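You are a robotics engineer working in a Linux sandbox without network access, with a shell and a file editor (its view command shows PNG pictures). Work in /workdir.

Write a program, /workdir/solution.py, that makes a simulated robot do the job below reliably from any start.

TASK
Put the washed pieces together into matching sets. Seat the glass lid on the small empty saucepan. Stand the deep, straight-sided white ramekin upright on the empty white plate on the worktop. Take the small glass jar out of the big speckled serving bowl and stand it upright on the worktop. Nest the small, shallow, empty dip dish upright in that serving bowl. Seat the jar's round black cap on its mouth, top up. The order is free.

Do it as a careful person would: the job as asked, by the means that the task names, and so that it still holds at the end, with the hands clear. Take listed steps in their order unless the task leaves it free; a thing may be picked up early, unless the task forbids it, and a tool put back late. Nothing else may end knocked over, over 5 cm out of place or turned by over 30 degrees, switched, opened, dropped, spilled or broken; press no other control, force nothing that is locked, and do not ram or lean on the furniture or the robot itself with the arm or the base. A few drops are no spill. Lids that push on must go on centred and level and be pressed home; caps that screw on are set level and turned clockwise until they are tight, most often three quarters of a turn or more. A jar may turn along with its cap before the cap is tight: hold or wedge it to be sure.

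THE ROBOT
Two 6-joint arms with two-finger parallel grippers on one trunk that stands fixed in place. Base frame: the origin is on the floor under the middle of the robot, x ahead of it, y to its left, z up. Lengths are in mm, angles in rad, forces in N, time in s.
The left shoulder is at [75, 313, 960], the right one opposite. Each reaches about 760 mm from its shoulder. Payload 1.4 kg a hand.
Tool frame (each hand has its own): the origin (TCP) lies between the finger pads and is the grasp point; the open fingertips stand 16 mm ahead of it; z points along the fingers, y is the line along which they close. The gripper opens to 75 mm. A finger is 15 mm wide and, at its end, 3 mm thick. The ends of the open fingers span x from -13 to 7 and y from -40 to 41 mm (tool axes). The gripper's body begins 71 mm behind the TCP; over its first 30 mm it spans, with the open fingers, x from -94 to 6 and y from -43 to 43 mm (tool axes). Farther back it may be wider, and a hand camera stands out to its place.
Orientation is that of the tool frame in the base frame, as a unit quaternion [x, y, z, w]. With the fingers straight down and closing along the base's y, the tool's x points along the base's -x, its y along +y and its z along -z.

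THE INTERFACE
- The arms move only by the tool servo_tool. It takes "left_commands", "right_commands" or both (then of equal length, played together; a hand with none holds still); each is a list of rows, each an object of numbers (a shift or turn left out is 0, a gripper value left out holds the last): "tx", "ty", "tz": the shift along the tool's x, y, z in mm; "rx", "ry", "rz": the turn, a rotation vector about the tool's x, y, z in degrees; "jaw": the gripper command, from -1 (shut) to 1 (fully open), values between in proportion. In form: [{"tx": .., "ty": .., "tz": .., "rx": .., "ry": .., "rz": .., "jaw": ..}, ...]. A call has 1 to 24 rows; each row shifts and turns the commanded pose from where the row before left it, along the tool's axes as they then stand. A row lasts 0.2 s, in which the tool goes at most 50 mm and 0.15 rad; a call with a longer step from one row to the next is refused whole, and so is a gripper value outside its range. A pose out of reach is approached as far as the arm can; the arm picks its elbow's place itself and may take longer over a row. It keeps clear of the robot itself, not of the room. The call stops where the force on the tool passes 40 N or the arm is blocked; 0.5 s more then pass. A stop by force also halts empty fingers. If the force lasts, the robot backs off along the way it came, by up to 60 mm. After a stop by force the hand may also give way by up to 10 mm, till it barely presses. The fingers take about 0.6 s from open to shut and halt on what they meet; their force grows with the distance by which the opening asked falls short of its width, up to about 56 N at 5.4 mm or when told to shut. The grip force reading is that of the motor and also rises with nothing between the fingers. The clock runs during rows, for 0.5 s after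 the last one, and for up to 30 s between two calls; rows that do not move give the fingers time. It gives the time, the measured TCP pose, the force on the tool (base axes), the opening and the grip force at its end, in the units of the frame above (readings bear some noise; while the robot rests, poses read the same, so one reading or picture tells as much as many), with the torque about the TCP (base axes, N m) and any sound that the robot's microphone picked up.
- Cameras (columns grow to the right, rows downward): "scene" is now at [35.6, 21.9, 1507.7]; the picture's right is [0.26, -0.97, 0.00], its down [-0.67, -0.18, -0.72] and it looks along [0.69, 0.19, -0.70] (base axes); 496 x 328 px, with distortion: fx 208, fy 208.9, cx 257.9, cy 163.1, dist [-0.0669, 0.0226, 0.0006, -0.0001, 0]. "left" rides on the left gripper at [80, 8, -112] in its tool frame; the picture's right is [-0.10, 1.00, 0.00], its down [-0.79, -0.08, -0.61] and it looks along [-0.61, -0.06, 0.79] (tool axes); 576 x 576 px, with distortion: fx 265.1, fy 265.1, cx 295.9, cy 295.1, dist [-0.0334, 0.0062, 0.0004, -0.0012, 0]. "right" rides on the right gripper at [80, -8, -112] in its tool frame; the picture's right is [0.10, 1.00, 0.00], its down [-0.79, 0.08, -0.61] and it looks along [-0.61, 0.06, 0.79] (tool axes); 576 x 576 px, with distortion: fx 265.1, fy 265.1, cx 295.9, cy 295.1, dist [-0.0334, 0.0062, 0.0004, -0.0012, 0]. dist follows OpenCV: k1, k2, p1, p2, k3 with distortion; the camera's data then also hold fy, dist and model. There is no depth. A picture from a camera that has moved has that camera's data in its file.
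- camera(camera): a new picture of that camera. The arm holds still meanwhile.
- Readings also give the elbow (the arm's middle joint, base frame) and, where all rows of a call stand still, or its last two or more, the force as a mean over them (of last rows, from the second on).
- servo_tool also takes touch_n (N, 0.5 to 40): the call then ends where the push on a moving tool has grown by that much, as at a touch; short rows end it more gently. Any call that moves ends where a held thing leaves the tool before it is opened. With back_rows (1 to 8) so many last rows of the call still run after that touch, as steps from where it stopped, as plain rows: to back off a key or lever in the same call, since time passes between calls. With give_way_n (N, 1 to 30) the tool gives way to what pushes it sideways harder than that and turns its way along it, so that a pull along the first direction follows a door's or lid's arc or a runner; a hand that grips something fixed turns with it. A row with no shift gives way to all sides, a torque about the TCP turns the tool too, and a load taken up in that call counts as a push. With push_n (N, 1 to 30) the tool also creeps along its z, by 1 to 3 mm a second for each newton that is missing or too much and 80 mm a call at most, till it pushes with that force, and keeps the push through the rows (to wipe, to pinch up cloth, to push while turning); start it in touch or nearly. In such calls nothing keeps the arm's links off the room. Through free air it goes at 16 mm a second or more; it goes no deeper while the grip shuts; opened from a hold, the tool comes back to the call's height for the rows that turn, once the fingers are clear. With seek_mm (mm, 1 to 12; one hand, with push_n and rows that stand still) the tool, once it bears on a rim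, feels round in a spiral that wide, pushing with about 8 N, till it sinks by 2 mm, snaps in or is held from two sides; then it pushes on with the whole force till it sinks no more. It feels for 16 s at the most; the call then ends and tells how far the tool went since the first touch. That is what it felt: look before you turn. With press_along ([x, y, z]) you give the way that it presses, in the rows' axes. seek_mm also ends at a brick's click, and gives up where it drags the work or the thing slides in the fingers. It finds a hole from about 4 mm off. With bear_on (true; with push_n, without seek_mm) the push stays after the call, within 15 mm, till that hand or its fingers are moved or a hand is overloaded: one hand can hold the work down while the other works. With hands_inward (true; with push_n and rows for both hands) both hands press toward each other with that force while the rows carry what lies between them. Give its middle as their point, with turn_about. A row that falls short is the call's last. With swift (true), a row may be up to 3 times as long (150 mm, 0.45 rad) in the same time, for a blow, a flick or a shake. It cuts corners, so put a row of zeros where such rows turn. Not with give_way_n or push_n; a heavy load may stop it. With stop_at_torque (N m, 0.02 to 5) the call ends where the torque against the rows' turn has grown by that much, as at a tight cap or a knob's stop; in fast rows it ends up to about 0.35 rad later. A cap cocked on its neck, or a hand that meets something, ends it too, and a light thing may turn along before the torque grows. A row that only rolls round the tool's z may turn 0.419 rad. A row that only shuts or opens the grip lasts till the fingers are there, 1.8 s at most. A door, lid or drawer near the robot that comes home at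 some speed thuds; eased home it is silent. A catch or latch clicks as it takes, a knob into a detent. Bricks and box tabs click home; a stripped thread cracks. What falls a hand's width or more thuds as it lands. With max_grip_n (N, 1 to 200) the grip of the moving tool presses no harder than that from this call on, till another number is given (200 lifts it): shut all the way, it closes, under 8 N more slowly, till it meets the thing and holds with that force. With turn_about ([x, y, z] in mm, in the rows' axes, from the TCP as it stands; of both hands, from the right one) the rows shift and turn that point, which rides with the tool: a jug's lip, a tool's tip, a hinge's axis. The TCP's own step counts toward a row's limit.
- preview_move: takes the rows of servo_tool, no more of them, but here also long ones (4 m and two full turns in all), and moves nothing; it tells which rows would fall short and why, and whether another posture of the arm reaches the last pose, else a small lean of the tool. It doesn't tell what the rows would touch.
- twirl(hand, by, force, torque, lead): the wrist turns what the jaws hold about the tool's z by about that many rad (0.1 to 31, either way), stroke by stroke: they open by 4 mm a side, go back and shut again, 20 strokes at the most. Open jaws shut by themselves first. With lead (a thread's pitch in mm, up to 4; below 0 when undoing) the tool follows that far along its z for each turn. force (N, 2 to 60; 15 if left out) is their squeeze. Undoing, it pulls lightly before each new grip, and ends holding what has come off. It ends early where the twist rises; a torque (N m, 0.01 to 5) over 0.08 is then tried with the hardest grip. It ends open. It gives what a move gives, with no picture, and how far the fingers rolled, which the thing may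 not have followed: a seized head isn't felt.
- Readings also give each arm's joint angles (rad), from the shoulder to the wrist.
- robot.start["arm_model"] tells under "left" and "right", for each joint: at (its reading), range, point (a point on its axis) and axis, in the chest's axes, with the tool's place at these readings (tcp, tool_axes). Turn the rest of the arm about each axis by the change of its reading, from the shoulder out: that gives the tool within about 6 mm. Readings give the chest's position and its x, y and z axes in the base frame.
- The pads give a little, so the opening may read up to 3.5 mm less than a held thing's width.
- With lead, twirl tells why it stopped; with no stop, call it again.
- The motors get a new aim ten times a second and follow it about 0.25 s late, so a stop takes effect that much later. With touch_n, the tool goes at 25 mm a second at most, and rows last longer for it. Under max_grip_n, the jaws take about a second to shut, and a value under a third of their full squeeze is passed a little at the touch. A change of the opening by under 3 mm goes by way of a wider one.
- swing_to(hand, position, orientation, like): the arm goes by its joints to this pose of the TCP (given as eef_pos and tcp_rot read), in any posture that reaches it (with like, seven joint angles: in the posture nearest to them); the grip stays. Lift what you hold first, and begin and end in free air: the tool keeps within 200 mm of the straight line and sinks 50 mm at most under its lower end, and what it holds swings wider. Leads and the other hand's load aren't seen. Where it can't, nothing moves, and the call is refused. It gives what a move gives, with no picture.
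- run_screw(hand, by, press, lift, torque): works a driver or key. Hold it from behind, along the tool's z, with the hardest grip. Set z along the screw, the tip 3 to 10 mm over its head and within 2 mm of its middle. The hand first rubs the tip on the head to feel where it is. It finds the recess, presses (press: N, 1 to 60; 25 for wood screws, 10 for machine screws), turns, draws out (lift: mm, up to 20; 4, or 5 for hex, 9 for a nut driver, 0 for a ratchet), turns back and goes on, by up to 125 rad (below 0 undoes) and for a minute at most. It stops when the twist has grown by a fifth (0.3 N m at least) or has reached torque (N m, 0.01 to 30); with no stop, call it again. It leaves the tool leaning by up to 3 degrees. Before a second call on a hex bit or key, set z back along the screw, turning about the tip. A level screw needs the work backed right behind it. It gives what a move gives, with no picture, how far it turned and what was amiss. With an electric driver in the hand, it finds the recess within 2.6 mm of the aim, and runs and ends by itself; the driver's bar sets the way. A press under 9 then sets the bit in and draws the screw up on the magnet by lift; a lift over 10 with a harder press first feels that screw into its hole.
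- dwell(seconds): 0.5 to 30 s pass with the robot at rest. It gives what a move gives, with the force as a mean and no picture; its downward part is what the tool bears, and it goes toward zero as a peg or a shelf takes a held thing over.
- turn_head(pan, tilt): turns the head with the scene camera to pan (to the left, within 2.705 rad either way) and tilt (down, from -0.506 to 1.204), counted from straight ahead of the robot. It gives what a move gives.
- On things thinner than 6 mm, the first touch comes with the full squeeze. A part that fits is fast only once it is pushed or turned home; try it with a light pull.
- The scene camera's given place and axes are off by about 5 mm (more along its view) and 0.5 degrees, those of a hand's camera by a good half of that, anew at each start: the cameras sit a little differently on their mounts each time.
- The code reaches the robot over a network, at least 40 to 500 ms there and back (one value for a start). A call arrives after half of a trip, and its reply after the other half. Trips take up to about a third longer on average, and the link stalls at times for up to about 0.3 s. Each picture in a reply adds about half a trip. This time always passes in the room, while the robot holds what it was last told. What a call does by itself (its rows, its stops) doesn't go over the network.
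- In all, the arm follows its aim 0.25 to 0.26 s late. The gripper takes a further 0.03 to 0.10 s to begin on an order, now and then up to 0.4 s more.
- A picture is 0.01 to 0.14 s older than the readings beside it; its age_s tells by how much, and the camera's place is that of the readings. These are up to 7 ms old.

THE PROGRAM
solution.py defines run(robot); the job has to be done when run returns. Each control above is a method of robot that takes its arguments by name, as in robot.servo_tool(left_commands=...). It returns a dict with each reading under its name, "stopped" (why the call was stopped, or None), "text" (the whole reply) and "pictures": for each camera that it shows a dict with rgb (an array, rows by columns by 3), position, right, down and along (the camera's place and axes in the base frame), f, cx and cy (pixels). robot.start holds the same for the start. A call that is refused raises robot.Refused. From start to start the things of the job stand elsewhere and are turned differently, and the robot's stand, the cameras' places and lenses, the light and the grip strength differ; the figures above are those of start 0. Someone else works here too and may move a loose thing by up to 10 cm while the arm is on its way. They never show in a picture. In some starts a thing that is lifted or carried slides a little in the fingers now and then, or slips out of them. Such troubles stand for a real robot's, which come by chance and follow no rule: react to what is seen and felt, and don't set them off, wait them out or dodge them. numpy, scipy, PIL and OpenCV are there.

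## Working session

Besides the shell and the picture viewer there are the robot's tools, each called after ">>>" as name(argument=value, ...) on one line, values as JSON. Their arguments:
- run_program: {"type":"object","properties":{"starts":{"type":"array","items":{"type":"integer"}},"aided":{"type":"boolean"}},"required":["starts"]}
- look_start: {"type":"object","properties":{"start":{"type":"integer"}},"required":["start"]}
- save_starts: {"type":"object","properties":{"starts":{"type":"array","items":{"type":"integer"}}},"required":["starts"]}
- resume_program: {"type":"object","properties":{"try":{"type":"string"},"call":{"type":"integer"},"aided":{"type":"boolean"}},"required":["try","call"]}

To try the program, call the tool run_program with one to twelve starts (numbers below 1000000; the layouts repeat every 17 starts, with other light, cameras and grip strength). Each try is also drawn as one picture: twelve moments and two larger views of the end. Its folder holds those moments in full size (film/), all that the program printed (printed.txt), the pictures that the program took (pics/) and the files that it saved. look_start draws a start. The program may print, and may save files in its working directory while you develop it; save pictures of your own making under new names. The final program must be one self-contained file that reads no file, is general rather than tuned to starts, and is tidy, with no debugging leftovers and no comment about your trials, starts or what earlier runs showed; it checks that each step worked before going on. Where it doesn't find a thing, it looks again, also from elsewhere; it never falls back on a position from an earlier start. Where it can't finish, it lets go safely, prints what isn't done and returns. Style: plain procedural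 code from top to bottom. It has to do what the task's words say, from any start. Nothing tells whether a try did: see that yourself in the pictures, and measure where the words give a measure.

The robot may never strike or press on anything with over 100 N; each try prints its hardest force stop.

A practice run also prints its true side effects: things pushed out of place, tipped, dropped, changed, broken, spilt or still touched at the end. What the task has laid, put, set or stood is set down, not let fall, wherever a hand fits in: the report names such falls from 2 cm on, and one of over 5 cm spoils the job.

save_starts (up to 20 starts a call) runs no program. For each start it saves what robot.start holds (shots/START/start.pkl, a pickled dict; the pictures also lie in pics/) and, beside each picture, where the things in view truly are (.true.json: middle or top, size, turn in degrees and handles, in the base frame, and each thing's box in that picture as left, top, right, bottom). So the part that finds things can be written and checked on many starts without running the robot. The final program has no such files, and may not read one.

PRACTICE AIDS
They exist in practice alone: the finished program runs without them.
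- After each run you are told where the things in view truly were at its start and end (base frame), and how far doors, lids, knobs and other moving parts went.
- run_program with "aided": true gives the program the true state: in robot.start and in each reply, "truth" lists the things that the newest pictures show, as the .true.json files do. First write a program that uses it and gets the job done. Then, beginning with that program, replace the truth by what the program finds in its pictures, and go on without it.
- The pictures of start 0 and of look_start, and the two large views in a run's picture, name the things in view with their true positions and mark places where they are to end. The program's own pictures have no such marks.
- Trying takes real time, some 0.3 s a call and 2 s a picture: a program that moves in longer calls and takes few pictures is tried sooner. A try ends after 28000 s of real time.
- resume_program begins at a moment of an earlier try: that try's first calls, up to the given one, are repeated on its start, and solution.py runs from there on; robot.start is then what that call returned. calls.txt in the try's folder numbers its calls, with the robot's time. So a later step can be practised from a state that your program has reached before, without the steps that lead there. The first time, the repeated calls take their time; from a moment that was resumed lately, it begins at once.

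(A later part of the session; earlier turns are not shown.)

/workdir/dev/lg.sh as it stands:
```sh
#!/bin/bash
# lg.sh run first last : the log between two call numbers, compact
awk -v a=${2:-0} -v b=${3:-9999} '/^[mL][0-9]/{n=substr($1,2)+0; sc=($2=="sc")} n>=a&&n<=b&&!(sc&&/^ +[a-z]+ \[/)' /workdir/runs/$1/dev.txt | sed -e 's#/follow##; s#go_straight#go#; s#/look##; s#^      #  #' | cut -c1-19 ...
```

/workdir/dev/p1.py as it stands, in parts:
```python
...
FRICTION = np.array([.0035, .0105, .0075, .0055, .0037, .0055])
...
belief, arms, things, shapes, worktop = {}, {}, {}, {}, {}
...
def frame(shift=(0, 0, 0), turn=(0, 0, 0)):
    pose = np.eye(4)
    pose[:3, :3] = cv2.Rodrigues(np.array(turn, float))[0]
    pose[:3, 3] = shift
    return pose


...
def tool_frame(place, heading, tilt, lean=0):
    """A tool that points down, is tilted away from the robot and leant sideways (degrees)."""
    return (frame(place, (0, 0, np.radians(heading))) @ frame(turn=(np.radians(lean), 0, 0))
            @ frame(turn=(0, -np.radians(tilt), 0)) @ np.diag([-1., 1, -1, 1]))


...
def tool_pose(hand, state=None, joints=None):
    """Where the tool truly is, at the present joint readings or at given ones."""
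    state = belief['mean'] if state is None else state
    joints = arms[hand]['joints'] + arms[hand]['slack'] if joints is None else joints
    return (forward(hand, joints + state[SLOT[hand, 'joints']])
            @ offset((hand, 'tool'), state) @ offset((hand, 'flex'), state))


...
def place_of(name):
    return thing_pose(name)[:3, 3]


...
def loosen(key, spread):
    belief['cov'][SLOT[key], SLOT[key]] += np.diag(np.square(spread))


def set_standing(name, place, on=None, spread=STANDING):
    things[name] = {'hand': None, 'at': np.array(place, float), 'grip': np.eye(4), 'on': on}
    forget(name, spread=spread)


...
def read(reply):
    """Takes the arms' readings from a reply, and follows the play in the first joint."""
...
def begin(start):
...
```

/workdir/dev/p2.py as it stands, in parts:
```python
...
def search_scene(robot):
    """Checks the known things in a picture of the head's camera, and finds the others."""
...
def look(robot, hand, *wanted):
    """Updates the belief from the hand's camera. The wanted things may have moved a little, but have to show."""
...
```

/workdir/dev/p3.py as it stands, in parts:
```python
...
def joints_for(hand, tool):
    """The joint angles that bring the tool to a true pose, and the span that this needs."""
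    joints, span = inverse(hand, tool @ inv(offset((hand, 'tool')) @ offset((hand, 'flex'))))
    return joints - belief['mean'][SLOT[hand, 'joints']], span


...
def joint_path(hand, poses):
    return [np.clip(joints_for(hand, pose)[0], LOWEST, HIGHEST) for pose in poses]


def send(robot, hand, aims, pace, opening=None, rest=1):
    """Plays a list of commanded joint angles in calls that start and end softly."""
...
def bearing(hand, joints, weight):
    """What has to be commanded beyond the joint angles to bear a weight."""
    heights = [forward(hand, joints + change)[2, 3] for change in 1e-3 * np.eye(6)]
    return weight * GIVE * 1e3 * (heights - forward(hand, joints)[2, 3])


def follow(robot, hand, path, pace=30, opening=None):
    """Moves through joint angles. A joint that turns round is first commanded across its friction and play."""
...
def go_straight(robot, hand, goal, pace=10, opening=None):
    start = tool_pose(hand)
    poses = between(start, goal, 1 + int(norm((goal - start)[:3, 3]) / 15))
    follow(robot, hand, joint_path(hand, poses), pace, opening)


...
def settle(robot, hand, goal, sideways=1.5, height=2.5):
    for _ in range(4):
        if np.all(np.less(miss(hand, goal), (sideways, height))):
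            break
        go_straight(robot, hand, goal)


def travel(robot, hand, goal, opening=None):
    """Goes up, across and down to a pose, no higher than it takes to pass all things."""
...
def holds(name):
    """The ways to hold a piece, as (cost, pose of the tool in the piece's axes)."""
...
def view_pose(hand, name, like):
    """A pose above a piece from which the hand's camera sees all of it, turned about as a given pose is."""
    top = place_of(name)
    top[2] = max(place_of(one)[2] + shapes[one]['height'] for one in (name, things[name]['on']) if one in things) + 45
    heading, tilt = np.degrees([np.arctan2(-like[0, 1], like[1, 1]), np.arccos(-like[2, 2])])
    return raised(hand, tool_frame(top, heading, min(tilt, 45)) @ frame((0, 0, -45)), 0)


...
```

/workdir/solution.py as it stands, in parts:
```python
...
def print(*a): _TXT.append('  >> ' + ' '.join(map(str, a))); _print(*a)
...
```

>>> run_program(starts=[0,3,5,8], aided=true)

```text
start 0: the program ran to its end; ended at 340 s after 176 calls; force stops 0; side effects: none; picture: runs/011_start0/film.png
truly, at the start (base frame, mm): small saucepan lid middle [478.0, 327.0, 929.0], turned -97.0 degrees; small saucepan middle [686.0, 412.0, 949.0], turned 90.0 degrees; ramekin middle [440.0, 50.0, 923.0], turned -90.0 degrees; side plate middle [630.0, 95.0, 910.0], turned -90.0 degrees; green pesto jar middle [630.0, -125.0, 950.0], turned -90.0 degrees; right worktop top [770.0, 115.0, 900.0], turned -90.0 degrees; dip dish middle [410.0, -134.0, 915.0], turned 104.0 degrees; serving bowl middle [630.0, -125.0, 942.0], turned -90.0 degrees; lid middle [450.0, 140.0, 906.0], turned -90.0 degrees; inset hob front knob middle [515.0, 538.0, 920.0], turned to 0.0 degrees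 (shut 0.0, open 240.0); hob isolator switch middle [600.0, -281.0, 720.0], turned to 90.0 degrees (shut 0.0, open 90.0); inset hob rear knob middle [620.0, 538.0, 920.0], turned to 0.0 degrees (shut 0.0, open 240.0); right pan cupboard door middle [394.0, 638.0, 510.0], turned to 0.0 degrees (shut 0.0, open 108.0); striped tea towel middle [592.0, 899.0, 915.0], its own corners [[794.0, 860.0, 913.0], [824.0, 835.0, 913.0], [518.0, 810.0, 913.0], [472.0, 796.0, 915.0]], 38% lying open
truly, at the end (base frame, mm): small saucepan lid middle [688.0, 330.0, 1015.0], turned -96.0 degrees; small saucepan middle [686.0, 412.0, 949.0], turned 90.0 degrees; ramekin middle [633.0, 94.0, 929.0], turned -109.0 degrees; side plate middle [630.0, 95.0, 910.0], turned -90.0 degrees; green pesto jar middle [412.0, 6.0, 943.0], turned -50.0 degrees; right worktop top [770.0, 115.0, 900.0], turned -90.0 degrees; dip dish middle [636.0, -116.0, 922.0], turned 78.0 degrees; serving bowl middle [630.0, -125.0, 942.0], turned -90.0 degrees; lid middle [412.0, 6.0, 986.0], turned -106.0 degrees; inset hob front knob middle [515.0, 538.0, 920.0], turned to 0.0 degrees (shut 0.0, open 240.0); inset hob rear knob middle [620.0, 538.0, 920.0], turned to 0.0 degrees (shut 0.0, open 240.0)
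truly, parts that move: inset hob front knob turns from 0 (shut) to 240 (open) degrees: 0 at the start, 0 to 0 on the way, 0 at the end; hob isolator switch turns from 0 (shut) to 90 (open) degrees: 90 at the start, 90 to 90 on the way, 90 at the end; inset hob rear knob turns from 0 (shut) to 240 (open) degrees: 0 at the start, 0 to 0 on the way, 0 at the end; right pan cupboard door turns from 0 (shut) to 108 (open) degrees: 0 at the start, 0 to 0 on the way, 0 at the end; top utensil chest drawer slides from 0 (shut) to 475 (open) mm: 0 at the start, 0 to 0 on the way, 0 at the end; second utensil chest drawer slides from 0 (shut) to 475 (open) mm: 0 at the start, 0 to 0 on the way, 0 at the end
Setback with the jar: the jar is not where it was thought to be.
All pieces are in place.

start 3: the program ran to its end; ended at 340 s after 147 calls; force stops 0; side effects: none; picture: runs/011_start3/film.png
truly, at the start (base frame, mm): small saucepan lid middle [431.0, 70.0, 929.0], turned -169.0 degrees; small saucepan middle [679.0, 138.0, 949.0], turned 94.0 degrees; ramekin middle [399.0, -226.0, 923.0], turned -154.0 degrees; side plate middle [630.0, -155.0, 910.0], turned -90.0 degrees; green pesto jar middle [630.0, -375.0, 950.0], turned -90.0 degrees; right worktop top [770.0, -135.0, 900.0], turned -90.0 degrees; dip dish middle [453.0, -430.0, 915.0], turned 118.0 degrees; serving bowl middle [630.0, -375.0, 942.0], turned -90.0 degrees; lid middle [450.0, -110.0, 906.0], turned -90.0 degrees; inset hob front knob middle [515.0, 288.0, 920.0], turned to 0.0 degrees (shut 0.0, open 240.0); inset hob rear knob middle [620.0, 288.0, 920.0], turned to 0.0 degrees (shut 0.0, open 240.0); top utensil chest drawer middle [592.0, -150.0, 779.0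], slid to 0.0 (shut 0.0, open 475.0); right pan cupboard door middle [394.0, 388.0, 510.0], turned to 0.0 degrees (shut 0.0, open 108.0); second utensil chest drawer middle [592.0, -150.0, 635.0], slid to 0.0 (shut 0.0, open 475.0)
truly, at the end (base frame, mm): small saucepan lid middle [683.0, 56.0, 1016.0], turned -174.0 degrees; small saucepan middle [679.0, 138.0, 949.0], turned 94.0 degrees; ramekin middle [630.0, -157.0, 929.0], turned -146.0 degrees; side plate middle [630.0, -155.0, 910.0], turned -90.0 degrees; green pesto jar middle [431.0, -263.0, 943.0], turned -76.0 degrees; right worktop top [770.0, -135.0, 900.0], turned -90.0 degrees; dip dish middle [642.0, -377.0, 922.0], turned 98.0 degrees; serving bowl middle [630.0, -375.0, 942.0], turned -90.0 degrees; lid middle [431.0, -263.0, 986.0], turned -111.0 degrees; striped tea towel middle [592.0, 649.0, 915.0], its own corners [[794.0, 610.0, 913.0], [824.0, 585.0, 913.0], [518.0, 560.0, 913.0], [472.0, 546.0, 915.0]], 38% lying open; inset hob front knob middle [515.0, 288.0, 920.0], turned to 0.0 degrees (shut 0.0, open 240.0)
truly, parts that move: inset hob front knob turns from 0 (shut) to 240 (open) degrees: 0 at the start, 0 to 0 on the way, 0 at the end; inset hob rear knob turns from 0 (shut) to 240 (open) degrees: 0 at the start, 0 to 0 on the way, 0 at the end; top utensil chest drawer slides from 0 (shut) to 475 (open) mm: 0 at the start, 0 to 0 on the way, 0 at the end; right pan cupboard door turns from 0 (shut) to 108 (open) degrees: 0 at the start, 0 to 0 on the way, 0 at the end; second utensil chest drawer slides from 0 (shut) to 475 (open) mm: 0 at the start, 0 to 0 on the way, 0 at the end
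All pieces are in place.

start 5: the program ran to its end; ended at 281 s after 156 calls; force stops 0; side effects: none; picture: runs/011_start5/film.png
truly, at the start (base frame, mm): small saucepan lid middle [371.0, 218.0, 929.0], turned 179.0 degrees; small saucepan middle [625.0, 275.0, 949.0], turned 90.0 degrees; ramekin middle [409.0, -96.0, 923.0], turned -86.0 degrees; side plate middle [580.0, -5.0, 910.0], turned -90.0 degrees; green pesto jar middle [580.0, -225.0, 950.0], turned -90.0 degrees; right worktop top [720.0, 15.0, 900.0], turned -90.0 degrees; dip dish middle [397.0, -290.0, 915.0], turned -146.0 degrees; serving bowl middle [580.0, -225.0, 942.0], turned -90.0 degrees; lid middle [400.0, 40.0, 906.0], turned -90.0 degrees; hob isolator switch middle [550.0, -381.0, 720.0], turned to 90.0 degrees (shut 0.0, open 90.0); inset hob front knob middle [465.0, 438.0, 920.0], turned to 0.0 degrees (shut 0.0, open 240.0); inset hob rear knob middle [570.0, 438.0, 920.0], turned to 0.0 degrees (shut 0.0, open 240.0)
truly, at the end (base frame, mm): small saucepan lid middle [623.0, 191.0, 1016.0], turned -179.0 degrees; small saucepan middle [625.0, 275.0, 949.0], turned 90.0 degrees; ramekin middle [582.0, -4.0, 929.0], turned -66.0 degrees; side plate middle [580.0, -5.0, 910.0], turned -90.0 degrees; green pesto jar middle [378.0, -120.0, 943.0], turned -69.0 degrees; right worktop top [720.0, 15.0, 900.0], turned -90.0 degrees; dip dish middle [583.0, -214.0, 922.0], turned -152.0 degrees; serving bowl middle [580.0, -225.0, 942.0], turned -90.0 degrees; lid middle [378.0, -120.0, 986.0], turned -106.0 degrees; inset hob front knob middle [465.0, 438.0, 920.0], turned to 0.0 degrees (shut 0.0, open 240.0); inset hob rear knob middle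 [570.0, 438.0, 920.0], turned to 0.0 degrees (shut 0.0, open 240.0); striped tea towel middle [542.0, 799.0, 915.0], its own corners [[744.0, 760.0, 913.0], [774.0, 735.0, 913.0], [468.0, 710.0, 913.0], [422.0, 696.0, 915.0]], 38% lying open
truly, parts that move: hob isolator switch turns from 0 (shut) to 90 (open) degrees: 90 at the start, 90 to 90 on the way, 90 at the end; inset hob front knob turns from 0 (shut) to 240 (open) degrees: 0 at the start, 0 to 0 on the way, 0 at the end; inset hob rear knob turns from 0 (shut) to 240 (open) degrees: 0 at the start, 0 to 0 on the way, 0 at the end; top utensil chest drawer slides from 0 (shut) to 475 (open) mm: 0 at the start, 0 to 0 on the way, 0 at the end; second utensil chest drawer slides from 0 (shut) to 475 (open) mm: 0 at the start, 0 to 0 on the way, 0 at the end
All pieces are in place.

start 8: the program ran to its end; ended at 286 s after 151 calls; force stops 0; side effects: none; picture: runs/011_start8/film.png
truly, at the start (base frame, mm): small saucepan lid middle [462.0, 215.0, 929.0], turned 177.0 degrees; small saucepan middle [696.0, 254.0, 949.0], turned 82.0 degrees; ramekin middle [422.0, -121.0, 923.0], turned 65.0 degrees; side plate middle [661.0, -51.0, 910.0], turned -3.0 degrees; green pesto jar middle [630.0, -275.0, 950.0], turned -90.0 degrees; right worktop top [770.0, -35.0, 900.0], turned -90.0 degrees; dip dish middle [460.0, -290.0, 915.0], turned 177.0 degrees; serving bowl middle [630.0, -275.0, 942.0], turned -90.0 degrees; lid middle [450.0, -10.0, 906.0], turned -90.0 degrees; inset hob front knob middle [515.0, 388.0, 920.0], turned to 0.0 degrees (shut 0.0, open 240.0); inset hob rear knob middle [620.0, 388.0, 920.0], turned to 0.0 degrees (shut 0.0, open 240.0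); top utensil chest drawer middle [592.0, -50.0, 779.0], slid to 0.0 (shut 0.0, open 475.0); right pan cupboard door middle [394.0, 488.0, 510.0], turned to 0.0 degrees (shut 0.0, open 108.0)
truly, at the end (base frame, mm): small saucepan lid middle [686.0, 173.0, 1015.0], turned 163.0 degrees; small saucepan middle [696.0, 254.0, 949.0], turned 82.0 degrees; ramekin middle [666.0, -50.0, 929.0], turned 86.0 degrees; side plate middle [661.0, -51.0, 910.0], turned -3.0 degrees; green pesto jar middle [413.0, -143.0, 943.0], turned -70.0 degrees; right worktop top [770.0, -35.0, 900.0], turned -90.0 degrees; dip dish middle [636.0, -288.0, 922.0], turned -152.0 degrees; serving bowl middle [630.0, -275.0, 942.0], turned -90.0 degrees; lid middle [412.0, -140.0, 989.0], turned -103.0 degrees; inset hob front knob middle [515.0, 388.0, 920.0], turned to 0.0 degrees (shut 0.0, open 240.0); striped tea towel middle [592.0, 749.0, 915.0], its own corners [[794.0, 710.0, 913.0], [824.0, 685.0, 913.0], [518.0, 660.0, 913.0], [472.0, 646.0, 915.0]], 38% lying open
truly, parts that move: inset hob front knob turns from 0 (shut) to 240 (open) degrees: 0 at the start, 0 to 0 on the way, 0 at the end; inset hob rear knob turns from 0 (shut) to 240 (open) degrees: 0 at the start, 0 to 0 on the way, 0 at the end; top utensil chest drawer slides from 0 (shut) to 475 (open) mm: 0 at the start, 0 to 0 on the way, 0 at the end; right pan cupboard door turns from 0 (shut) to 108 (open) degrees: 0 at the start, 0 to 0 on the way, 0 at the end; second utensil chest drawer slides from 0 (shut) to 475 (open) mm: 0 at the start, 0 to 0 on the way, 0 at the end
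All pieces are in place.
```

```bash
cd /workdir/dev; ./lg.sh 011_start8 124; cat > ex4.py <<'EOF'


def run(robot):
    start = robot.dwell(seconds=.5); start['pictures'] = {}; T = {}
    for c in ('left', 'right', 'scene'):
        r = robot.camera(camera=c); start['pictures'][c] = r['pictures'][c]; T.update({t['name']: t for t in r['truth']})
    begin(start); search_scene(robot)
    print({k: (np.round(place_of(k)), v['on']) for k, v in things.items()})
    hand = 'right'
    def show(tag, r):
        read(r); T = {t['name']: t for t in robot.camera(camera='scene')['truth'] + robot.camera(camera=hand)['truth']}
        print(tag, [(k[:5], T[k]['centre'], T[k]['yaw'], T[k].get('tilt'), T[k].get('foot_top_z')) for k in ('lid', 'green pesto jar') if k in T], r['right_eef_pos'], r['right_opening'], r['right_wrist_force'], r['right_moment'], r['stopped'], r['text'][:150] if tag == 'twirl' else '')
    c = np.array(T['green pesto jar']['centre'], float)
    set_standing('jar', (c[0], c[1], 900)); set_standing('cap', (c[0], c[1], 980), 'jar')
    travel(robot, hand, view_pose(hand, 'cap', tool_frame((0, 0, 0), 0, 25)), 75); look(robot, hand, 'cap', 'jar')
    def goal(l): return tool_frame(place_of('cap') + (0, 0, 15 + l), 0, 0) @ frame((2, 0, 0))
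    print(joints_for(hand, goal(0)))
    go_straight(robot, hand, goal(25)); look(robot, hand, 'cap'); settle(robot, hand, goal(25), 1, 3)
    go_straight(robot, hand, goal(0)); look(robot, hand, 'cap'); settle(robot, hand, goal(0), 1.5, 2)
    show('at', robot.dwell(seconds=.5))
    for k in range(4):
        show('twirl', robot.twirl(hand=hand, by=1.6, force=15, lead=2))
    show('shut', robot.servo_tool(right_commands=[{'jaw': -1}]))
    show('lift', robot.servo_tool(right_commands=[{'tz': -4}] * 8))
EOF
cat p1.py p2.py p3.py ex4.py > ../solution.py
```

```text
m124 t243 r pick_up/go [452 -1 952] short[0.4 0.1 -0.6] F[0 -0 0] o49.3/52
L125 ri pick_up/look d1/0.1 cap* 0.79/46 gain [-1] | cap [453.6 0.3 933.9] t0.8 err[4.7 8.3 -0.9] tt0
m126 t246 r set_down/travel [450 -2 977] short[-0.1 -1.4 1.8] F[-4 -2 -2] o49.3/52
m127 t248 r set_down/travel [418 -141 1042] short[2.4 -2.5 0.3] F[3 2 2] o49.3/52
L128 ri set_down/look d0/0.2 jar* 0.70/145 cap* 0.78/46 gain [-0 -0] | cap [421.1 -139.5 1024.8] t0.3 err[8.0 6.5 -2.0] tt1 | jar [420.1 -136.1 899.5] t0.5 err[7.3 6.6 -0.5] tt0
m129 t252 r set_down/go [415 -137 1014] short[-1.8 1.0 1.0] F[2 1 0] o49.3/52
m130 t253 r set_down/settle/go [416 -139 1010] short[-0.9 -1.0 -3.0] F[-4 -1 -2] o49.3/52
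m131 t255 r set_down/settle/go [419 -137 1015] short[2.0 1.1 1.6] F[-3 -2 -3] o49.3/52
m132 t256 r set_down/settle/go [417 -140 1013] short[-0.4 -1.9 -0.2] F[4 2 1] o49.3/52
m133 t258 r set_down/settle/go [416 -137 1013] short[-1.0 0.9 0.0] F[-4 -3 -4] o49.3/52
L134 ri set_down/look d0/0.2 lid 0.18/3 jar* 0.69/139 cap* 0.81/46 gain [0 1] | cap [419.2 -135.4 995.0] t0.4 err[8.3 6.6 -2.7] tt1 | jar [420.0 -136.3 899.5] t0.5 err[7.2 6.4 -0.5] tt0
m135 t260 r set_down/go [417 -138 1013] short[0.7 -0.6 0.1] F[4 3 2] o49.3/52
m136 t262 r set_down/settle/go [417 -138 1014] short[0.2 0.3 1.1] F[-3 -0 -1] o49.3/52
L137 ri set_down/look d0/0.1 lid 0.33/3 jar* 0.69/142 cap* 0.81/46 gain [0 -0] | cap [420.5 -136.6 996.4] t0.5 err[8.5 6.4 -3.3] tt1 | jar [420.0 -136.2 899.5] t0.4 err[7.1 6.5 -0.5] tt0
m138 t265 r set_down/lower/go [417 -136 1002] short[-0.0 1.4 4.4] F[4 1 4] o49.3/52
m139 t267 r set_down/lower [417 -136 1001] short[2.1 0.9 2.9] F[-1 -1 4] o49.3/52
m140 t268 r set_down/lower [417 -136 1001] short[1.7 0.8 3.3] F[2 0 7] o49.3/52
m141 t270 r set_down/lower [417 -136 1001] short[1.6 0.9 3.3] F[2 -0 8] o49.3/52
m142 t271 r set_down/lower [417 -136 1001] short[2.0 0.1 2.8] F[-0 -1 8] o49.3/52
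m143 t273 r set_down/lower [417 -136 1001] short[1.2 1.7 3.4] F[0 1 10] o49.3/52
L144 ri set_down/look d0/0.1 cap* 0.78/45 gain [0] | cap [420.5 -134.0 983.5] t0.7 err[8.4 6.0 -3.2] tt2
m145 t276 r set_down/let_go [417 -136 1002] short[1.7 1.0 4.5] F[-0 -0 2] o49.3/52
m146 t278 r set_down/let_go [417 -136 1001] short[1.5 0.9 3.7] F[2 0 1] o75.0/0
m147 t280 r set_down/let_go [417 -135 1031] short[-0.7 0.9 -1.9] F[-3 -2 -3] o75.0/0
m148 t281 r set_down/travel [402 -143 1078] short[0.1 -0.5 1.7] F[-1 0 -2] o75.0/0
L149 ri set_down/look d1/0.2 cap* 0.73/43 gain [-1] | cap [419.8 -134.1 979.4] t2.2 err[7.7 6.0 -3.4] tt12
m150 t286 r clear_hands/park/travel [229 -559 1078] short[-0.6 1.3 -1.6] F[1 -1 0] o75.0/0
L151 sc search_scene/search_scene d0/0.0 bow 0.77/115 pla 0.66/42 pan 0.55/35 lid 0.60/117 jar 0.64/30 cap 0.81/16 ram 0.60/50 dis 0.71/44
  >> All pieces are in place.
```

>>> resume_program(try="011_start3", call=146, aided=true)

```text
start 3: the program ran to its end; ended at 519 s after 42 calls; force stops 0; side effects: none; picture: runs/012_start3/film.png
truly, at the start (base frame, mm): small saucepan lid middle [431.0, 70.0, 929.0], turned -169.0 degrees; small saucepan middle [679.0, 138.0, 949.0], turned 94.0 degrees; ramekin middle [399.0, -226.0, 923.0], turned -154.0 degrees; side plate middle [630.0, -155.0, 910.0], turned -90.0 degrees; green pesto jar middle [630.0, -375.0, 950.0], turned -90.0 degrees; right worktop top [770.0, -135.0, 900.0], turned -90.0 degrees; dip dish middle [453.0, -430.0, 915.0], turned 118.0 degrees; serving bowl middle [630.0, -375.0, 942.0], turned -90.0 degrees; lid middle [450.0, -110.0, 906.0], turned -90.0 degrees; inset hob front knob middle [515.0, 288.0, 920.0], turned to 0.0 degrees (shut 0.0, open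 240.0); inset hob rear knob middle [620.0, 288.0, 920.0], turned to 0.0 degrees (shut 0.0, open 240.0); top utensil chest drawer middle [592.0, -150.0, 779.0], slid to 0.0 (shut 0.0, open 475.0); right pan cupboard door middle [394.0, 388.0, 510.0], turned to 0.0 degrees (shut 0.0, open 108.0); second utensil chest drawer middle [592.0, -150.0, 635.0], slid to 0.0 (shut 0.0, open 475.0)
truly, at the end (base frame, mm): small saucepan lid middle [683.0, 56.0, 1016.0], turned -174.0 degrees; small saucepan middle [679.0, 138.0, 949.0], turned 94.0 degrees; ramekin middle [630.0, -157.0, 929.0], turned -146.0 degrees; side plate middle [630.0, -155.0, 910.0], turned -90.0 degrees; green pesto jar middle [458.0, -233.0, 943.0], turned -157.0 degrees; right worktop top [770.0, -135.0, 900.0], turned -90.0 degrees; dip dish middle [642.0, -377.0, 922.0], turned 98.0 degrees; serving bowl middle [630.0, -375.0, 942.0], turned -90.0 degrees; lid middle [459.0, -233.0, 986.0], turned 176.0 degrees; top utensil chest drawer middle [592.0, -150.0, 779.0], slid to 0.0 (shut 0.0, open 475.0); table hob rear knob middle [450.0, 871.0, 966.0], turned to 0.0 degrees (shut 0.0, open 240.0); striped tea towel middle [592.0, 649.0, 915.0], its own corners [[794.0, 610.0, 913.0], [824.0, 585.0, 913.0], [518.0, 560.0, 913.0], [472.0, 546.0, 915.0]], 38% lying open; inset hob front knob middle [515.0, 288.0, 920.0], turned to 0.0 degrees (shut 0.0, open 240.0); second utensil chest drawer middle [592.0, -150.0, 635.0], slid to 0.0 (shut 0.0, open 475.0)
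truly, parts that move: inset hob front knob turns from 0 (shut) to 240 (open) degrees: 0 at the start, 0 to 0 on the way, 0 at the end; inset hob rear knob turns from 0 (shut) to 240 (open) degrees: 0 at the start, 0 to 0 on the way, 0 at the end; top utensil chest drawer slides from 0 (shut) to 475 (open) mm: 0 at the start, 0 to 0 on the way, 0 at the end; right pan cupboard door turns from 0 (shut) to 108 (open) degrees: 0 at the start, 0 to 0 on the way, 0 at the end; second utensil chest drawer slides from 0 (shut) to 475 (open) mm: 0 at the start, 0 to 0 on the way, 0 at the end; table hob rear knob turns from 0 (shut) to 240 (open) degrees: 0 at the start, 0 to 0 on the way, 0 at the end
[ 635., -156.,  900.]), None), 'pan': (array([700.,  56., 900.]), None), 'lid': (array([689.,  58., 986.]), 'pan'), 'jar': (array([563., 268., 900.]), None), 'cap': (array([ 493., -302.,  900.]), None), 'ramekin': (array([ 635., -160.,  906.]), 'plate'), 'dish': (array([ 643., -377.,  907.]), 'bowl')}
(array([0.07919274, 0.57870201, 0.9978599 , 1.53459874, 0.0280017 ,
       0.09482024]), np.float64(479.6037635091771))
at [('lid', [431.0, -263.0, 986.0], -111.0, 0, [979.0, 992.0]), ('green', [431.0, -263.0, 943.0], -76.0, 0, [900.0, 986.0])] [432.1, -259.5, 997.1] 74.5 [-3.4, -0.4, -1.5] [-0.04, -0.02, 0.06] None 
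twirl [('lid', [446.0, -247.0, 986.0], 159.0, 0, [979.0, 992.0]), ('green', [446.0, -247.0, 943.0], -166.0, 0, [900.0, 986.0])] [446.1, -254.4, 995.6] 63.7 [-0.5, 0.4, -0.9] [0.02, -0.02, 0.09] None time: 402.6
left_eef_pos: [226.8, 560.5, 1076.7]
left_tcp_rot: [-0.453, 0.863, 0.101, 0.197]
left_wrist_force: [0.7, -0.2, 0.3]
left_mean force: [0.27
twirl [('lid', [448.0, -248.0, 987.0], 163.0, 1, [980.0, 994.0]), ('green', [448.0, -247.0, 943.0], -163.0, 0, [900.0, 986.0])] [446.4, -256.9, 980.0] 54.4 [0.3, 0.1, 0.8] [-0.05, -0.03, 0.0] the arm has no room for the strokes time: 448.5
left_eef_pos: [226.8, 560.4, 1076.7]
left_tcp_rot: [-0.453, 0.863, 0.101, 0.197]
left_wrist_force: [0.3, -0.7, 0.1]
left_moment: [0.02, 0.
twirl [('lid', [449.0, -247.0, 988.0], 163.0, 1, [981.0, 995.0]), ('green', [448.0, -247.0, 943.0], -163.0, 0, [900.0, 986.0])] [445.6, -259.2, 984.2] 50.8 [0.4, 1.3, 0.4] [-0.04, -0.04, 0.02] the arm has no room for the strokes time: 477.6
left_eef_pos: [226.9, 560.4, 1076.8]
left_tcp_rot: [-0.453, 0.863, 0.101, 0.197]
left_wrist_force: [0.3, 0.4, -0.3]
left_moment: [0.01, 0.
twirl [('lid', [459.0, -233.0, 986.0], 176.0, 0, [979.0, 992.0]), ('green', [458.0, -233.0, 943.0], -157.0, 0, [900.0, 986.0])] [443.9, -263.6, 984.0] 0.0 [0.7, -1.3, -0.6] [-0.03, -0.03, -0.01] the grip shut on nothing time: 510.8
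left_eef_pos: [226.9, 560.3, 1076.8]
left_tcp_rot: [-0.453, 0.863, 0.1, 0.198]
left_wrist_force: [0.3, 0.7, 0.2]
left_mean force: [0.16, -
shut [('lid', [459.0, -233.0, 986.0], 176.0, 0, [979.0, 992.0]), ('green', [458.0, -233.0, 943.0], -157.0, 0, [900.0, 986.0])] [443.9, -263.6, 984.0] 0.0 [-0.5, -0.5, 0.2] [0.0, -0.01, -0.01] None 
lift [('lid', [459.0, -233.0, 986.0], 176.0, 0, [979.0, 992.0]), ('green', [458.0, -233.0, 943.0], -157.0, 0, [900.0, 986.0])] [442.3, -264.5, 1016.0] 0.0 [-5.4, 0.3, -1.4] [-0.01, -0.01, 0.02] None
```

```bash
cd /workdir/dev; python - <<'EOF'
p=open('ex4.py').read()
a=p.index('    def goal(l)')
p=p[:a]+'''    hold = holds('cap')[1][1]
    def goal(l, h): return frame(place_of('cap') + (0, 0, l), (0, 0, np.radians(h))) @ hold
    def press(path, n): follow(robot, hand, [q + bearing(hand, q, -n) for q in joint_path(hand, path)], 10)
    for k in range(5):
        go_straight(robot, hand, goal(25, 40)); loosen('cap', [8, 8, 1, 0, 0, 0]); loosen('jar', [8, 8, 0, 0, 0, 0]); look(robot, hand, 'cap', 'jar'); settle(robot, hand, goal(25, 40), 1, 3)
        go_straight(robot, hand, goal(2, 40)); look(robot, hand, 'cap'); settle(robot, hand, goal(2, 40), 1.5, 2)
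        send(robot, hand, [arms[hand]['aim']], 10, 0, 2)
        show('shut', robot.dwell(seconds=.5))
        t = tool_pose(hand); c = place_of('cap')
        press([frame(c, (0, 0, -np.radians(a))) @ frame(-c) @ t for a in range(0, 81, 5)], 3)
        show('turned', robot.dwell(seconds=.5))
        send(robot, hand, [arms[hand]['joints']], 6); arms[hand]['way'] = np.zeros(6)
        if k == 4:
            go_straight(robot, hand, frame((0, 0, 20)) @ tool_pose(hand)); show('lift', robot.dwell(seconds=.5)); return
        send(robot, hand, [arms[hand]['aim']], 10, 75, 2)
        go_straight(robot, hand, frame((0, 0, 25)) @ tool_pose(hand))
'''
p=p.replace("    print({k: (np.round(place_of(k)), v['on']) for k, v in things.items()})\n","").replace("r['right_eef_pos'], r['right_opening'], r['right_wrist_force'], r['right_moment'], r['stopped'], r['text'][:150] if tag == 'twirl' else '')","r['right_wrist_force'], r['right_moment'][2])").replace(", T[k].get('foot_top_z'))",")")
open('ex4.py','w').write(p)
EOF
cat p1.py p2.py p3.py ex4.py > ../solution.py; for s in 0 3 5 8; do echo $s; grep -E '^L.*\| (cap|jar)' ../runs/011_start$s/dev.txt | grep 'cap\*' | sed -E 's/ (ri|le) / /; s#/look##; s/ d[0-9]+\/[0-9.]+//; s/ gain \[[^]]*\]//; s/(bow|pla|pan|lid|ram|dis) [0-9.]+\/[0-9]+ //g' | cut -c1-170; done
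```

```text
0
L141 pick_up/look cap* 0.80/50 | cap [460.3 144.6 900.2] t0.0 err[10.3 4.6 0.4] tt0
L144 pick_up/look cap* 0.80/62 | cap [460.5 144.8 900.2] t0.0 err[10.5 4.8 0.4] tt0
L146 pick_up/look cap* 0.79/66 | cap [460.2 145.2 900.2] t0.0 err[10.2 5.2 0.4] tt0
L149 pick_up/look cap* 0.75/49 | cap [460.3 146.1 933.5] t0.8 err[10.4 4.1 -0.2] tt0
L152 set_down/look cap* 0.81/50 jar* 0.61/143 | cap [418.8 8.1 1026.5] t0.3 err[10.8 4.1 1.8] tt1 | jar [423.6 9.8 899.9] t0.2 err[10.4 2.8 -0.1] tt0
L158 set_down/look cap* 0.79/50 jar* 0.61/146 | cap [422.2 8.7 994.5] t0.5 err[10.2 3.7 0.7] tt0 | jar [423.3 9.8 899.9] t0.2 err[10.2 2.8 -0.1] tt0
L164 set_down/look cap* 0.81/49 jar* 0.63/149 | cap [425.1 10.3 994.7] t0.2 err[11.0 3.3 -0.1] tt1 | jar [423.1 9.8 899.9] t0.2 err[10.0 2.7 -0.1] tt0
L166 set_down/look cap* 0.80/49 jar* 0.63/146 | cap [423.2 9.5 994.7] t0.1 err[10.2 3.5 -0.0] tt1 | jar [423.3 9.7 899.9] t0.1 err[10.2 2.7 -0.1] tt0
L169 set_down/look cap* 0.79/49 | cap [423.3 10.3 980.0] t0.4 err[10.3 3.3 0.2] tt1
L174 set_down/look cap* 0.75/52 | cap [422.9 9.5 979.1] t0.1 err[10.9 3.5 -0.6] tt0
3
L119 pick_up/look cap* 0.83/50 | cap [448.7 -109.5 900.1] t0.1 err[-1.3 0.5 0.3] tt0
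L122 pick_up/look cap* 0.79/57 | cap [447.9 -109.0 900.1] t0.1 err[-2.1 1.0 0.3] tt0
L124 pick_up/look cap* 0.78/62 | cap [447.3 -108.9 900.1] t0.0 err[-2.7 1.1 0.3] tt0
L127 pick_up/look cap* 0.81/47 | cap [448.1 -108.2 934.2] t0.7 err[-2.9 0.9 0.4] tt1
L130 set_down/look jar* 0.68/151 cap* 0.77/47 | cap [428.3 -266.4 1023.3] t0.5 err[-2.6 -2.4 -1.5] tt1 | jar [427.7 -265.0 898.8] t0.6 err[-2.9 -1.2 -1.2] tt0
L132 set_down/look jar* 0.68/144 cap* 0.80/47 | cap [427.5 -266.9 995.0] t1.0 err[-2.4 -2.9 -1.7] tt1 | jar [427.6 -265.3 898.9] t0.7 err[-3.0 -1.6 -1.1] tt0
L135 set_down/look jar* 0.68/145 cap* 0.78/48 | cap [427.7 -265.3 995.5] t0.4 err[-2.3 -3.2 -1.3] tt2 | jar [427.7 -265.6 898.9] t0.7 err[-2.9 -1.9 -1.1] tt0
L140 set_down/look cap* 0.80/47 | cap [426.3 -267.2 978.7] t0.4 err[-2.7 -3.2 -1.1] tt2
L145 set_down/look cap* 0.76/50 | cap [427.9 -266.5 978.7] t1.2 err[-2.9 -3.4 -1.0] tt0
5
L122 pick_up/look cap* 0.82/49 | cap [402.1 41.4 900.1] t0.0 err[2.1 1.4 0.4] tt0
L125 pick_up/look cap* 0.82/57 | cap [402.2 41.3 900.1] t0.0 err[2.2 1.3 0.4] tt0
L128 pick_up/look cap* 0.78/63 | cap [402.7 41.3 900.1] t0.0 err[2.7 1.3 0.4] tt0
L131 pick_up/look cap* 0.81/46 | cap [402.3 43.3 937.4] t0.5 err[2.3 2.3 -0.3] tt1
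L133 set_down/look jar* 0.68/145 cap* 0.76/46 | cap [378.6 -120.1 1025.6] t0.5 err[2.6 -0.1 -1.2] tt1 | jar [379.2 -119.5 899.5] t0.4 err[1.5 -0.4 -0.5] tt0
L139 set_down/look jar* 0.68/140 cap* 0.77/46 | cap [378.5 -118.4 996.5] t0.4 err[2.4 -0.4 -1.3] tt1 | jar [379.3 -119.4 899.4] t0.3 err[1.5 -0.3 -0.6] tt0
L145 set_down/look jar* 0.70/141 cap* 0.75/47 | cap [378.5 -119.2 995.4] t0.1 err[2.5 -0.2 -1.4] tt1 | jar [379.2 -119.4 899.4] t0.3 err[1.5 -0.3 -0.6] tt0
L149 set_down/look cap* 0.76/47 | cap [380.1 -119.2 977.9] t0.1 err[3.1 -0.2 -1.8] tt1
L154 set_down/look cap* 0.80/49 | cap [380.0 -119.9 978.1] t0.1 err[2.0 0.1 -1.6] tt0
8
L117 pick_up/look cap* 0.82/50 | cap [454.3 -2.0 900.0] t0.0 err[4.3 8.0 0.2] tt0
L120 pick_up/look cap* 0.78/57 | cap [454.6 -1.9 900.0] t0.0 err[4.6 8.1 0.2] tt0
L122 pick_up/look cap* 0.78/62 | cap [454.9 -1.7 899.9] t0.1 err[4.9 8.3 0.2] tt0
L125 pick_up/look cap* 0.79/46 | cap [453.6 0.3 933.9] t0.8 err[4.7 8.3 -0.9] tt0
L128 set_down/look jar* 0.70/145 cap* 0.78/46 | cap [421.1 -139.5 1024.8] t0.3 err[8.0 6.5 -2.0] tt1 | jar [420.1 -136.1 899.5] t0.5 err[7.3 6.6 -0.5] tt0
L134 set_down/look jar* 0.69/139 cap* 0.81/46 | cap [419.2 -135.4 995.0] t0.4 err[8.3 6.6 -2.7] tt1 | jar [420.0 -136.3 899.5] t0.5 err[7.2 6.4 -0.5] tt0
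L137 set_down/look jar* 0.69/142 cap* 0.81/46 | cap [420.5 -136.6 996.4] t0.5 err[8.5 6.4 -3.3] tt1 | jar [420.0 -136.2 899.5] t0.4 err[7.1 6.5 -0.5] tt0
L144 set_down/look cap* 0.78/45 | cap [420.5 -134.0 983.5] t0.7 err[8.4 6.0 -3.2] tt2
L149 set_down/look cap* 0.73/43 | cap [419.8 -134.1 979.4] t2.2 err[7.7 6.0 -3.4] tt12
```

>>> resume_program(try="011_start3", call=146, aided=true)

```text
start 3: the program ran to its end; ended at 535 s after 102 calls; force stops 0; side effects: pesto jar/cap is still touched; picture: runs/013_start3/film.png
truly, at the start (base frame, mm): small saucepan lid middle [431.0, 70.0, 929.0], turned -169.0 degrees; small saucepan middle [679.0, 138.0, 949.0], turned 94.0 degrees; ramekin middle [399.0, -226.0, 923.0], turned -154.0 degrees; side plate middle [630.0, -155.0, 910.0], turned -90.0 degrees; green pesto jar middle [630.0, -375.0, 950.0], turned -90.0 degrees; right worktop top [770.0, -135.0, 900.0], turned -90.0 degrees; dip dish middle [453.0, -430.0, 915.0], turned 118.0 degrees; serving bowl middle [630.0, -375.0, 942.0], turned -90.0 degrees; lid middle [450.0, -110.0, 906.0], turned -90.0 degrees; inset hob front knob middle [515.0, 288.0, 920.0], turned to 0.0 degrees (shut 0.0, open 240.0); inset hob rear knob middle [620.0, 288.0, 920.0], turned to 0.0 degrees (shut 0.0, open 240.0); top utensil chest drawer middle [592.0, -150.0, 779.0], slid to 0.0 (shut 0.0, open 475.0); right pan cupboard door middle [394.0, 388.0, 510.0], turned to 0.0 degrees (shut 0.0, open 108.0); second utensil chest drawer middle [592.0, -150.0, 635.0], slid to 0.0 (shut 0.0, open 475.0)
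truly, at the end (base frame, mm): small saucepan lid middle [683.0, 56.0, 1016.0], turned -174.0 degrees; small saucepan middle [679.0, 138.0, 949.0], turned 94.0 degrees; ramekin middle [630.0, -157.0, 929.0], turned -146.0 degrees; side plate middle [630.0, -155.0, 910.0], turned -90.0 degrees; green pesto jar middle [426.0, -238.0, 960.0], turned -111.0 degrees; right worktop top [770.0, -135.0, 900.0], turned -90.0 degrees; dip dish middle [642.0, -377.0, 922.0], turned 98.0 degrees; serving bowl middle [630.0, -375.0, 942.0], turned -90.0 degrees; lid middle [427.0, -238.0, 1003.0], turned -149.0 degrees; top utensil chest drawer middle [592.0, -150.0, 779.0], slid to 0.0 (shut 0.0, open 475.0); table hob rear knob middle [450.0, 871.0, 966.0], turned to 0.0 degrees (shut 0.0, open 240.0); striped tea towel middle [592.0, 649.0, 915.0], its own corners [[794.0, 610.0, 913.0], [824.0, 585.0, 913.0], [518.0, 560.0, 913.0], [472.0, 546.0, 915.0]], 38% lying open; inset hob front knob middle [515.0, 288.0, 920.0], turned to 0.0 degrees (shut 0.0, open 240.0); second utensil chest drawer middle [592.0, -150.0, 635.0], slid to 0.0 (shut 0.0, open 475.0)
truly, parts that move: inset hob front knob turns from 0 (shut) to 240 (open) degrees: 0 at the start, 0 to 0 on the way, 0 at the end; inset hob rear knob turns from 0 (shut) to 240 (open) degrees: 0 at the start, 0 to 0 on the way, 0 at the end; top utensil chest drawer slides from 0 (shut) to 475 (open) mm: 0 at the start, 0 to 0 on the way, 0 at the end; right pan cupboard door turns from 0 (shut) to 108 (open) degrees: 0 at the start, 0 to 0 on the way, 0 at the end; second utensil chest drawer slides from 0 (shut) to 475 (open) mm: 0 at the start, 0 to 0 on the way, 0 at the end; table hob rear knob turns from 0 (shut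) to 240 (open) degrees: 0 at the start, 0 to 0 on the way, 0 at the end
shut [('lid', [431.0, -263.0, 986.0], -111.0, 0), ('green', [431.0, -263.0, 943.0], -76.0, 0)] [5.0, 0.4, 2.4] -0.01
turned [('lid', [432.0, -259.0, 986.0], 169.0, 1), ('green', [432.0, -259.0, 943.0], -156.0, 1)] [-3.1, -0.7, 0.1] 0.05
shut [('lid', [432.0, -260.0, 986.0], 169.0, 0), ('green', [432.0, -260.0, 943.0], -156.0, 0)] [-2.1, -1.5, 0.1] 0.06
turned [('lid', [433.0, -254.0, 986.0], 90.0, 0), ('green', [432.0, -254.0, 943.0], 126.0, 0)] [-3.0, -0.7, 1.1] 0.07
shut [('lid', [432.0, -255.0, 986.0], 89.0, 0), ('green', [432.0, -254.0, 943.0], 126.0, 0)] [2.8, -0.3, 1.4] 0.03
turned [('lid', [429.0, -251.0, 986.0], 10.0, 0), ('green', [429.0, -251.0, 943.0], 47.0, 0)] [-4.3, -1.7, -0.2] 0.04
shut [('lid', [428.0, -251.0, 986.0], 10.0, 0), ('green', [428.0, -251.0, 943.0], 47.0, 0)] [1.2, -0.1, 0.6] -0.03
turned [('lid', [430.0, -243.0, 986.0], -69.0, 0), ('green', [430.0, -243.0, 943.0], -32.0, 0)] [-3.1, -0.7, -0.3] 0.09
shut [('lid', [429.0, -242.0, 986.0], -69.0, 0), ('green', [429.0, -242.0, 943.0], -32.0, 0)] [4.5, -0.4, 0.4] -0.01
turned [('lid', [430.0, -237.0, 986.0], -149.0, 1), ('green', [430.0, -238.0, 943.0], -111.0, 1)] [-0.3, -0.8, 0.4] 0.06
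lift [('lid', [427.0, -238.0, 1003.0], -149.0, 1), ('green', [426.0, -238.0, 960.0], -111.0, 1)] [-3.2, -1.8, -3.5] -0.02
```

```bash
cd /workdir/dev; python - <<'EOF'
p=open('ex4.py').read()
a=p.index("        press([frame")
p=p[:a]+'''        N = 8 if k < 3 else 14
        press([t], N); show('pressed', robot.dwell(seconds=.5))
        q0 = joints_for(hand, t)[0]
        for part in (range(0, 41, 5), range(45, 81, 5)):
            path = joint_path(hand, [frame(c, (0, 0, -np.radians(a))) @ frame(-c) @ t for a in part])
            aims = [q + bearing(hand, q, -N) + FRICTION * np.sign(path[-1] - path[0]) for q in path]
            send(robot, hand, aims, 10)
            show('turned', robot.dwell(seconds=.5))
        send(robot, hand, [arms[hand]['joints']], 15); arms[hand]['way'] = np.zeros(6)
        send(robot, hand, [arms[hand]['aim']], 10, 75, 2)
        go_straight(robot, hand, frame((0, 0, 25)) @ tool_pose(hand))
'''
p=p.replace("range(5)","range(7)").replace("        show('shut', robot.dwell(seconds=.5))\n","")
p=p.replace("print(tag, [(k[:5], T[k]['centre'], T[k]['yaw'], T[k].get('tilt')) for k in ('lid', 'green pesto jar') if k in T], r['right_wrist_force'], r['right_moment'][2])",
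"a, b = T['lid'], T['green pesto jar']; print(tag, a['foot_top_z'], a['centre'][2], _f(b['centre']), 'jar', b['yaw'], b['tilt'], 'rel', (a['yaw'] - b['yaw'] + 35 - 20) % -360 + 20, _f(r['right_wrist_force']), r['right_moment'][2], [l for l in r['text'].split('\\n') if 'sound' in l] or '')")
p+="\ndef _f(a): return ','.join('%.0f' % x for x in a)\n"
open('ex4.py','w').write(p)
EOF
cat p1.py p2.py p3.py ex4.py > ../solution.py
```

```text
(no output)
```

>>> resume_program(try="011_start3", call=146, aided=true)

```text
start 3: the program ran to its end; ended at 649 s after 170 calls; force stops 0; side effects: none; picture: runs/014_start3/film.png
truly, at the start (base frame, mm): small saucepan lid middle [431.0, 70.0, 929.0], turned -169.0 degrees; small saucepan middle [679.0, 138.0, 949.0], turned 94.0 degrees; ramekin middle [399.0, -226.0, 923.0], turned -154.0 degrees; side plate middle [630.0, -155.0, 910.0], turned -90.0 degrees; green pesto jar middle [630.0, -375.0, 950.0], turned -90.0 degrees; right worktop top [770.0, -135.0, 900.0], turned -90.0 degrees; dip dish middle [453.0, -430.0, 915.0], turned 118.0 degrees; serving bowl middle [630.0, -375.0, 942.0], turned -90.0 degrees; lid middle [450.0, -110.0, 906.0], turned -90.0 degrees; inset hob front knob middle [515.0, 288.0, 920.0], turned to 0.0 degrees (shut 0.0, open 240.0); inset hob rear knob middle [620.0, 288.0, 920.0], turned to 0.0 degrees (shut 0.0, open 240.0); top utensil chest drawer middle [592.0, -150.0, 779.0], slid to 0.0 (shut 0.0, open 475.0); right pan cupboard door middle [394.0, 388.0, 510.0], turned to 0.0 degrees (shut 0.0, open 108.0); second utensil chest drawer middle [592.0, -150.0, 635.0], slid to 0.0 (shut 0.0, open 475.0)
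truly, at the end (base frame, mm): small saucepan lid middle [683.0, 56.0, 1016.0], turned -174.0 degrees; small saucepan middle [679.0, 138.0, 949.0], turned 94.0 degrees; ramekin middle [630.0, -157.0, 929.0], turned -146.0 degrees; side plate middle [630.0, -155.0, 910.0], turned -90.0 degrees; green pesto jar middle [416.0, -242.0, 943.0], turned -29.0 degrees; right worktop top [770.0, -135.0, 900.0], turned -90.0 degrees; dip dish middle [642.0, -377.0, 922.0], turned 98.0 degrees; serving bowl middle [630.0, -375.0, 942.0], turned -90.0 degrees; lid middle [416.0, -242.0, 983.0], turned 51.0 degrees; top utensil chest drawer middle [592.0, -150.0, 779.0], slid to 0.0 (shut 0.0, open 475.0); table hob rear knob middle [450.0, 871.0, 966.0], turned to 0.0 degrees (shut 0.0, open 240.0); striped tea towel middle [592.0, 649.0, 915.0], its own corners [[794.0, 610.0, 913.0], [824.0, 585.0, 913.0], [518.0, 560.0, 913.0], [472.0, 546.0, 915.0]], 38% lying open; inset hob front knob middle [515.0, 288.0, 920.0], turned to 0.0 degrees (shut 0.0, open 240.0); second utensil chest drawer middle [592.0, -150.0, 635.0], slid to 0.0 (shut 0.0, open 475.0)
truly, parts that move: inset hob front knob turns from 0 (shut) to 240 (open) degrees: 0 at the start, 0 to 0 on the way, 0 at the end; inset hob rear knob turns from 0 (shut) to 240 (open) degrees: 0 at the start, 0 to 0 on the way, 0 at the end; top utensil chest drawer slides from 0 (shut) to 475 (open) mm: 0 at the start, 0 to 0 on the way, 0 at the end; right pan cupboard door turns from 0 (shut) to 108 (open) degrees: 0 at the start, 0 to 0 on the way, 0 at the end; second utensil chest drawer slides from 0 (shut) to 475 (open) mm: 0 at the start, 0 to 0 on the way, 0 at the end; table hob rear knob turns from 0 (shut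) to 240 (open) degrees: 0 at the start, 0 to 0 on the way, 0 at the end
pressed [979.0, 993.0] 986.0 431,-263,943 jar -76.0 0 rel 0.0 -2,0,6 0.03 
turned [979.0, 992.0] 986.0 426,-262,943 jar -102.0 0 rel -14.0 -1,-1,4 0.12 
turned [979.0, 992.0] 986.0 429,-259,943 jar -117.0 0 rel -38.0 -4,-1,4 0.07 
pressed [979.0, 992.0] 986.0 429,-258,943 jar -117.0 0 rel -38.0 2,-1,9 -0.07 
turned [979.0, 992.0] 986.0 425,-255,943 jar -156.0 0 rel -39.0 1,-1,5 0.05 
turned [979.0, 992.0] 985.0 427,-253,943 jar -178.0 0 rel -57.0 -4,-1,4 0.08 
pressed [979.0, 992.0] 985.0 426,-253,943 jar -178.0 0 rel -57.0 0,-1,9 -0.02 
turned [979.0, 992.0] 985.0 422,-249,943 jar 164.0 0 rel -79.0 -0,0,5 0.14 
turned [978.0, 991.0] 985.0 426,-245,943 jar 141.0 0 rel -95.0 -3,-1,3 0.13 
pressed [978.0, 992.0] 985.0 426,-246,943 jar 141.0 0 rel -95.0 2,1,13 -0.02 
turned [978.0, 992.0] 985.0 425,-247,943 jar 139.0 1 rel -133.0 2,0,11 0.03 
turned [977.0, 991.0] 984.0 425,-247,943 jar 137.0 0 rel -172.0 -3,-1,8 0.09 
pressed [977.0, 991.0] 984.0 425,-247,943 jar 137.0 0 rel -172.0 1,1,13 -0.01 
turned [977.0, 991.0] 984.0 424,-248,943 jar 133.0 1 rel -208.0 1,-1,10 0.09 
turned [977.0, 990.0] 983.0 423,-248,943 jar 127.0 1 rel -242.0 -3,-2,9 0.09 
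pressed [977.0, 990.0] 983.0 422,-249,943 jar 127.0 0 rel -242.0 1,0,14 -0.03 
turned [977.0, 990.0] 983.0 415,-247,943 jar 88.0 0 rel -243.0 -1,-1,10 0.06 
turned [977.0, 990.0] 983.0 419,-245,943 jar 50.0 0 rel -244.0 -3,-2,10 0.14 
pressed [977.0, 990.0] 983.0 419,-245,943 jar 50.0 0 rel -244.0 2,-0,14 -0.01 
turned [977.0, 990.0] 983.0 412,-242,943 jar 11.0 0 rel -245.0 -2,-0,9 0.11 
turned [977.0, 990.0] 983.0 416,-242,943 jar -29.0 0 rel -245.0 -4,-1,8 0.12
```

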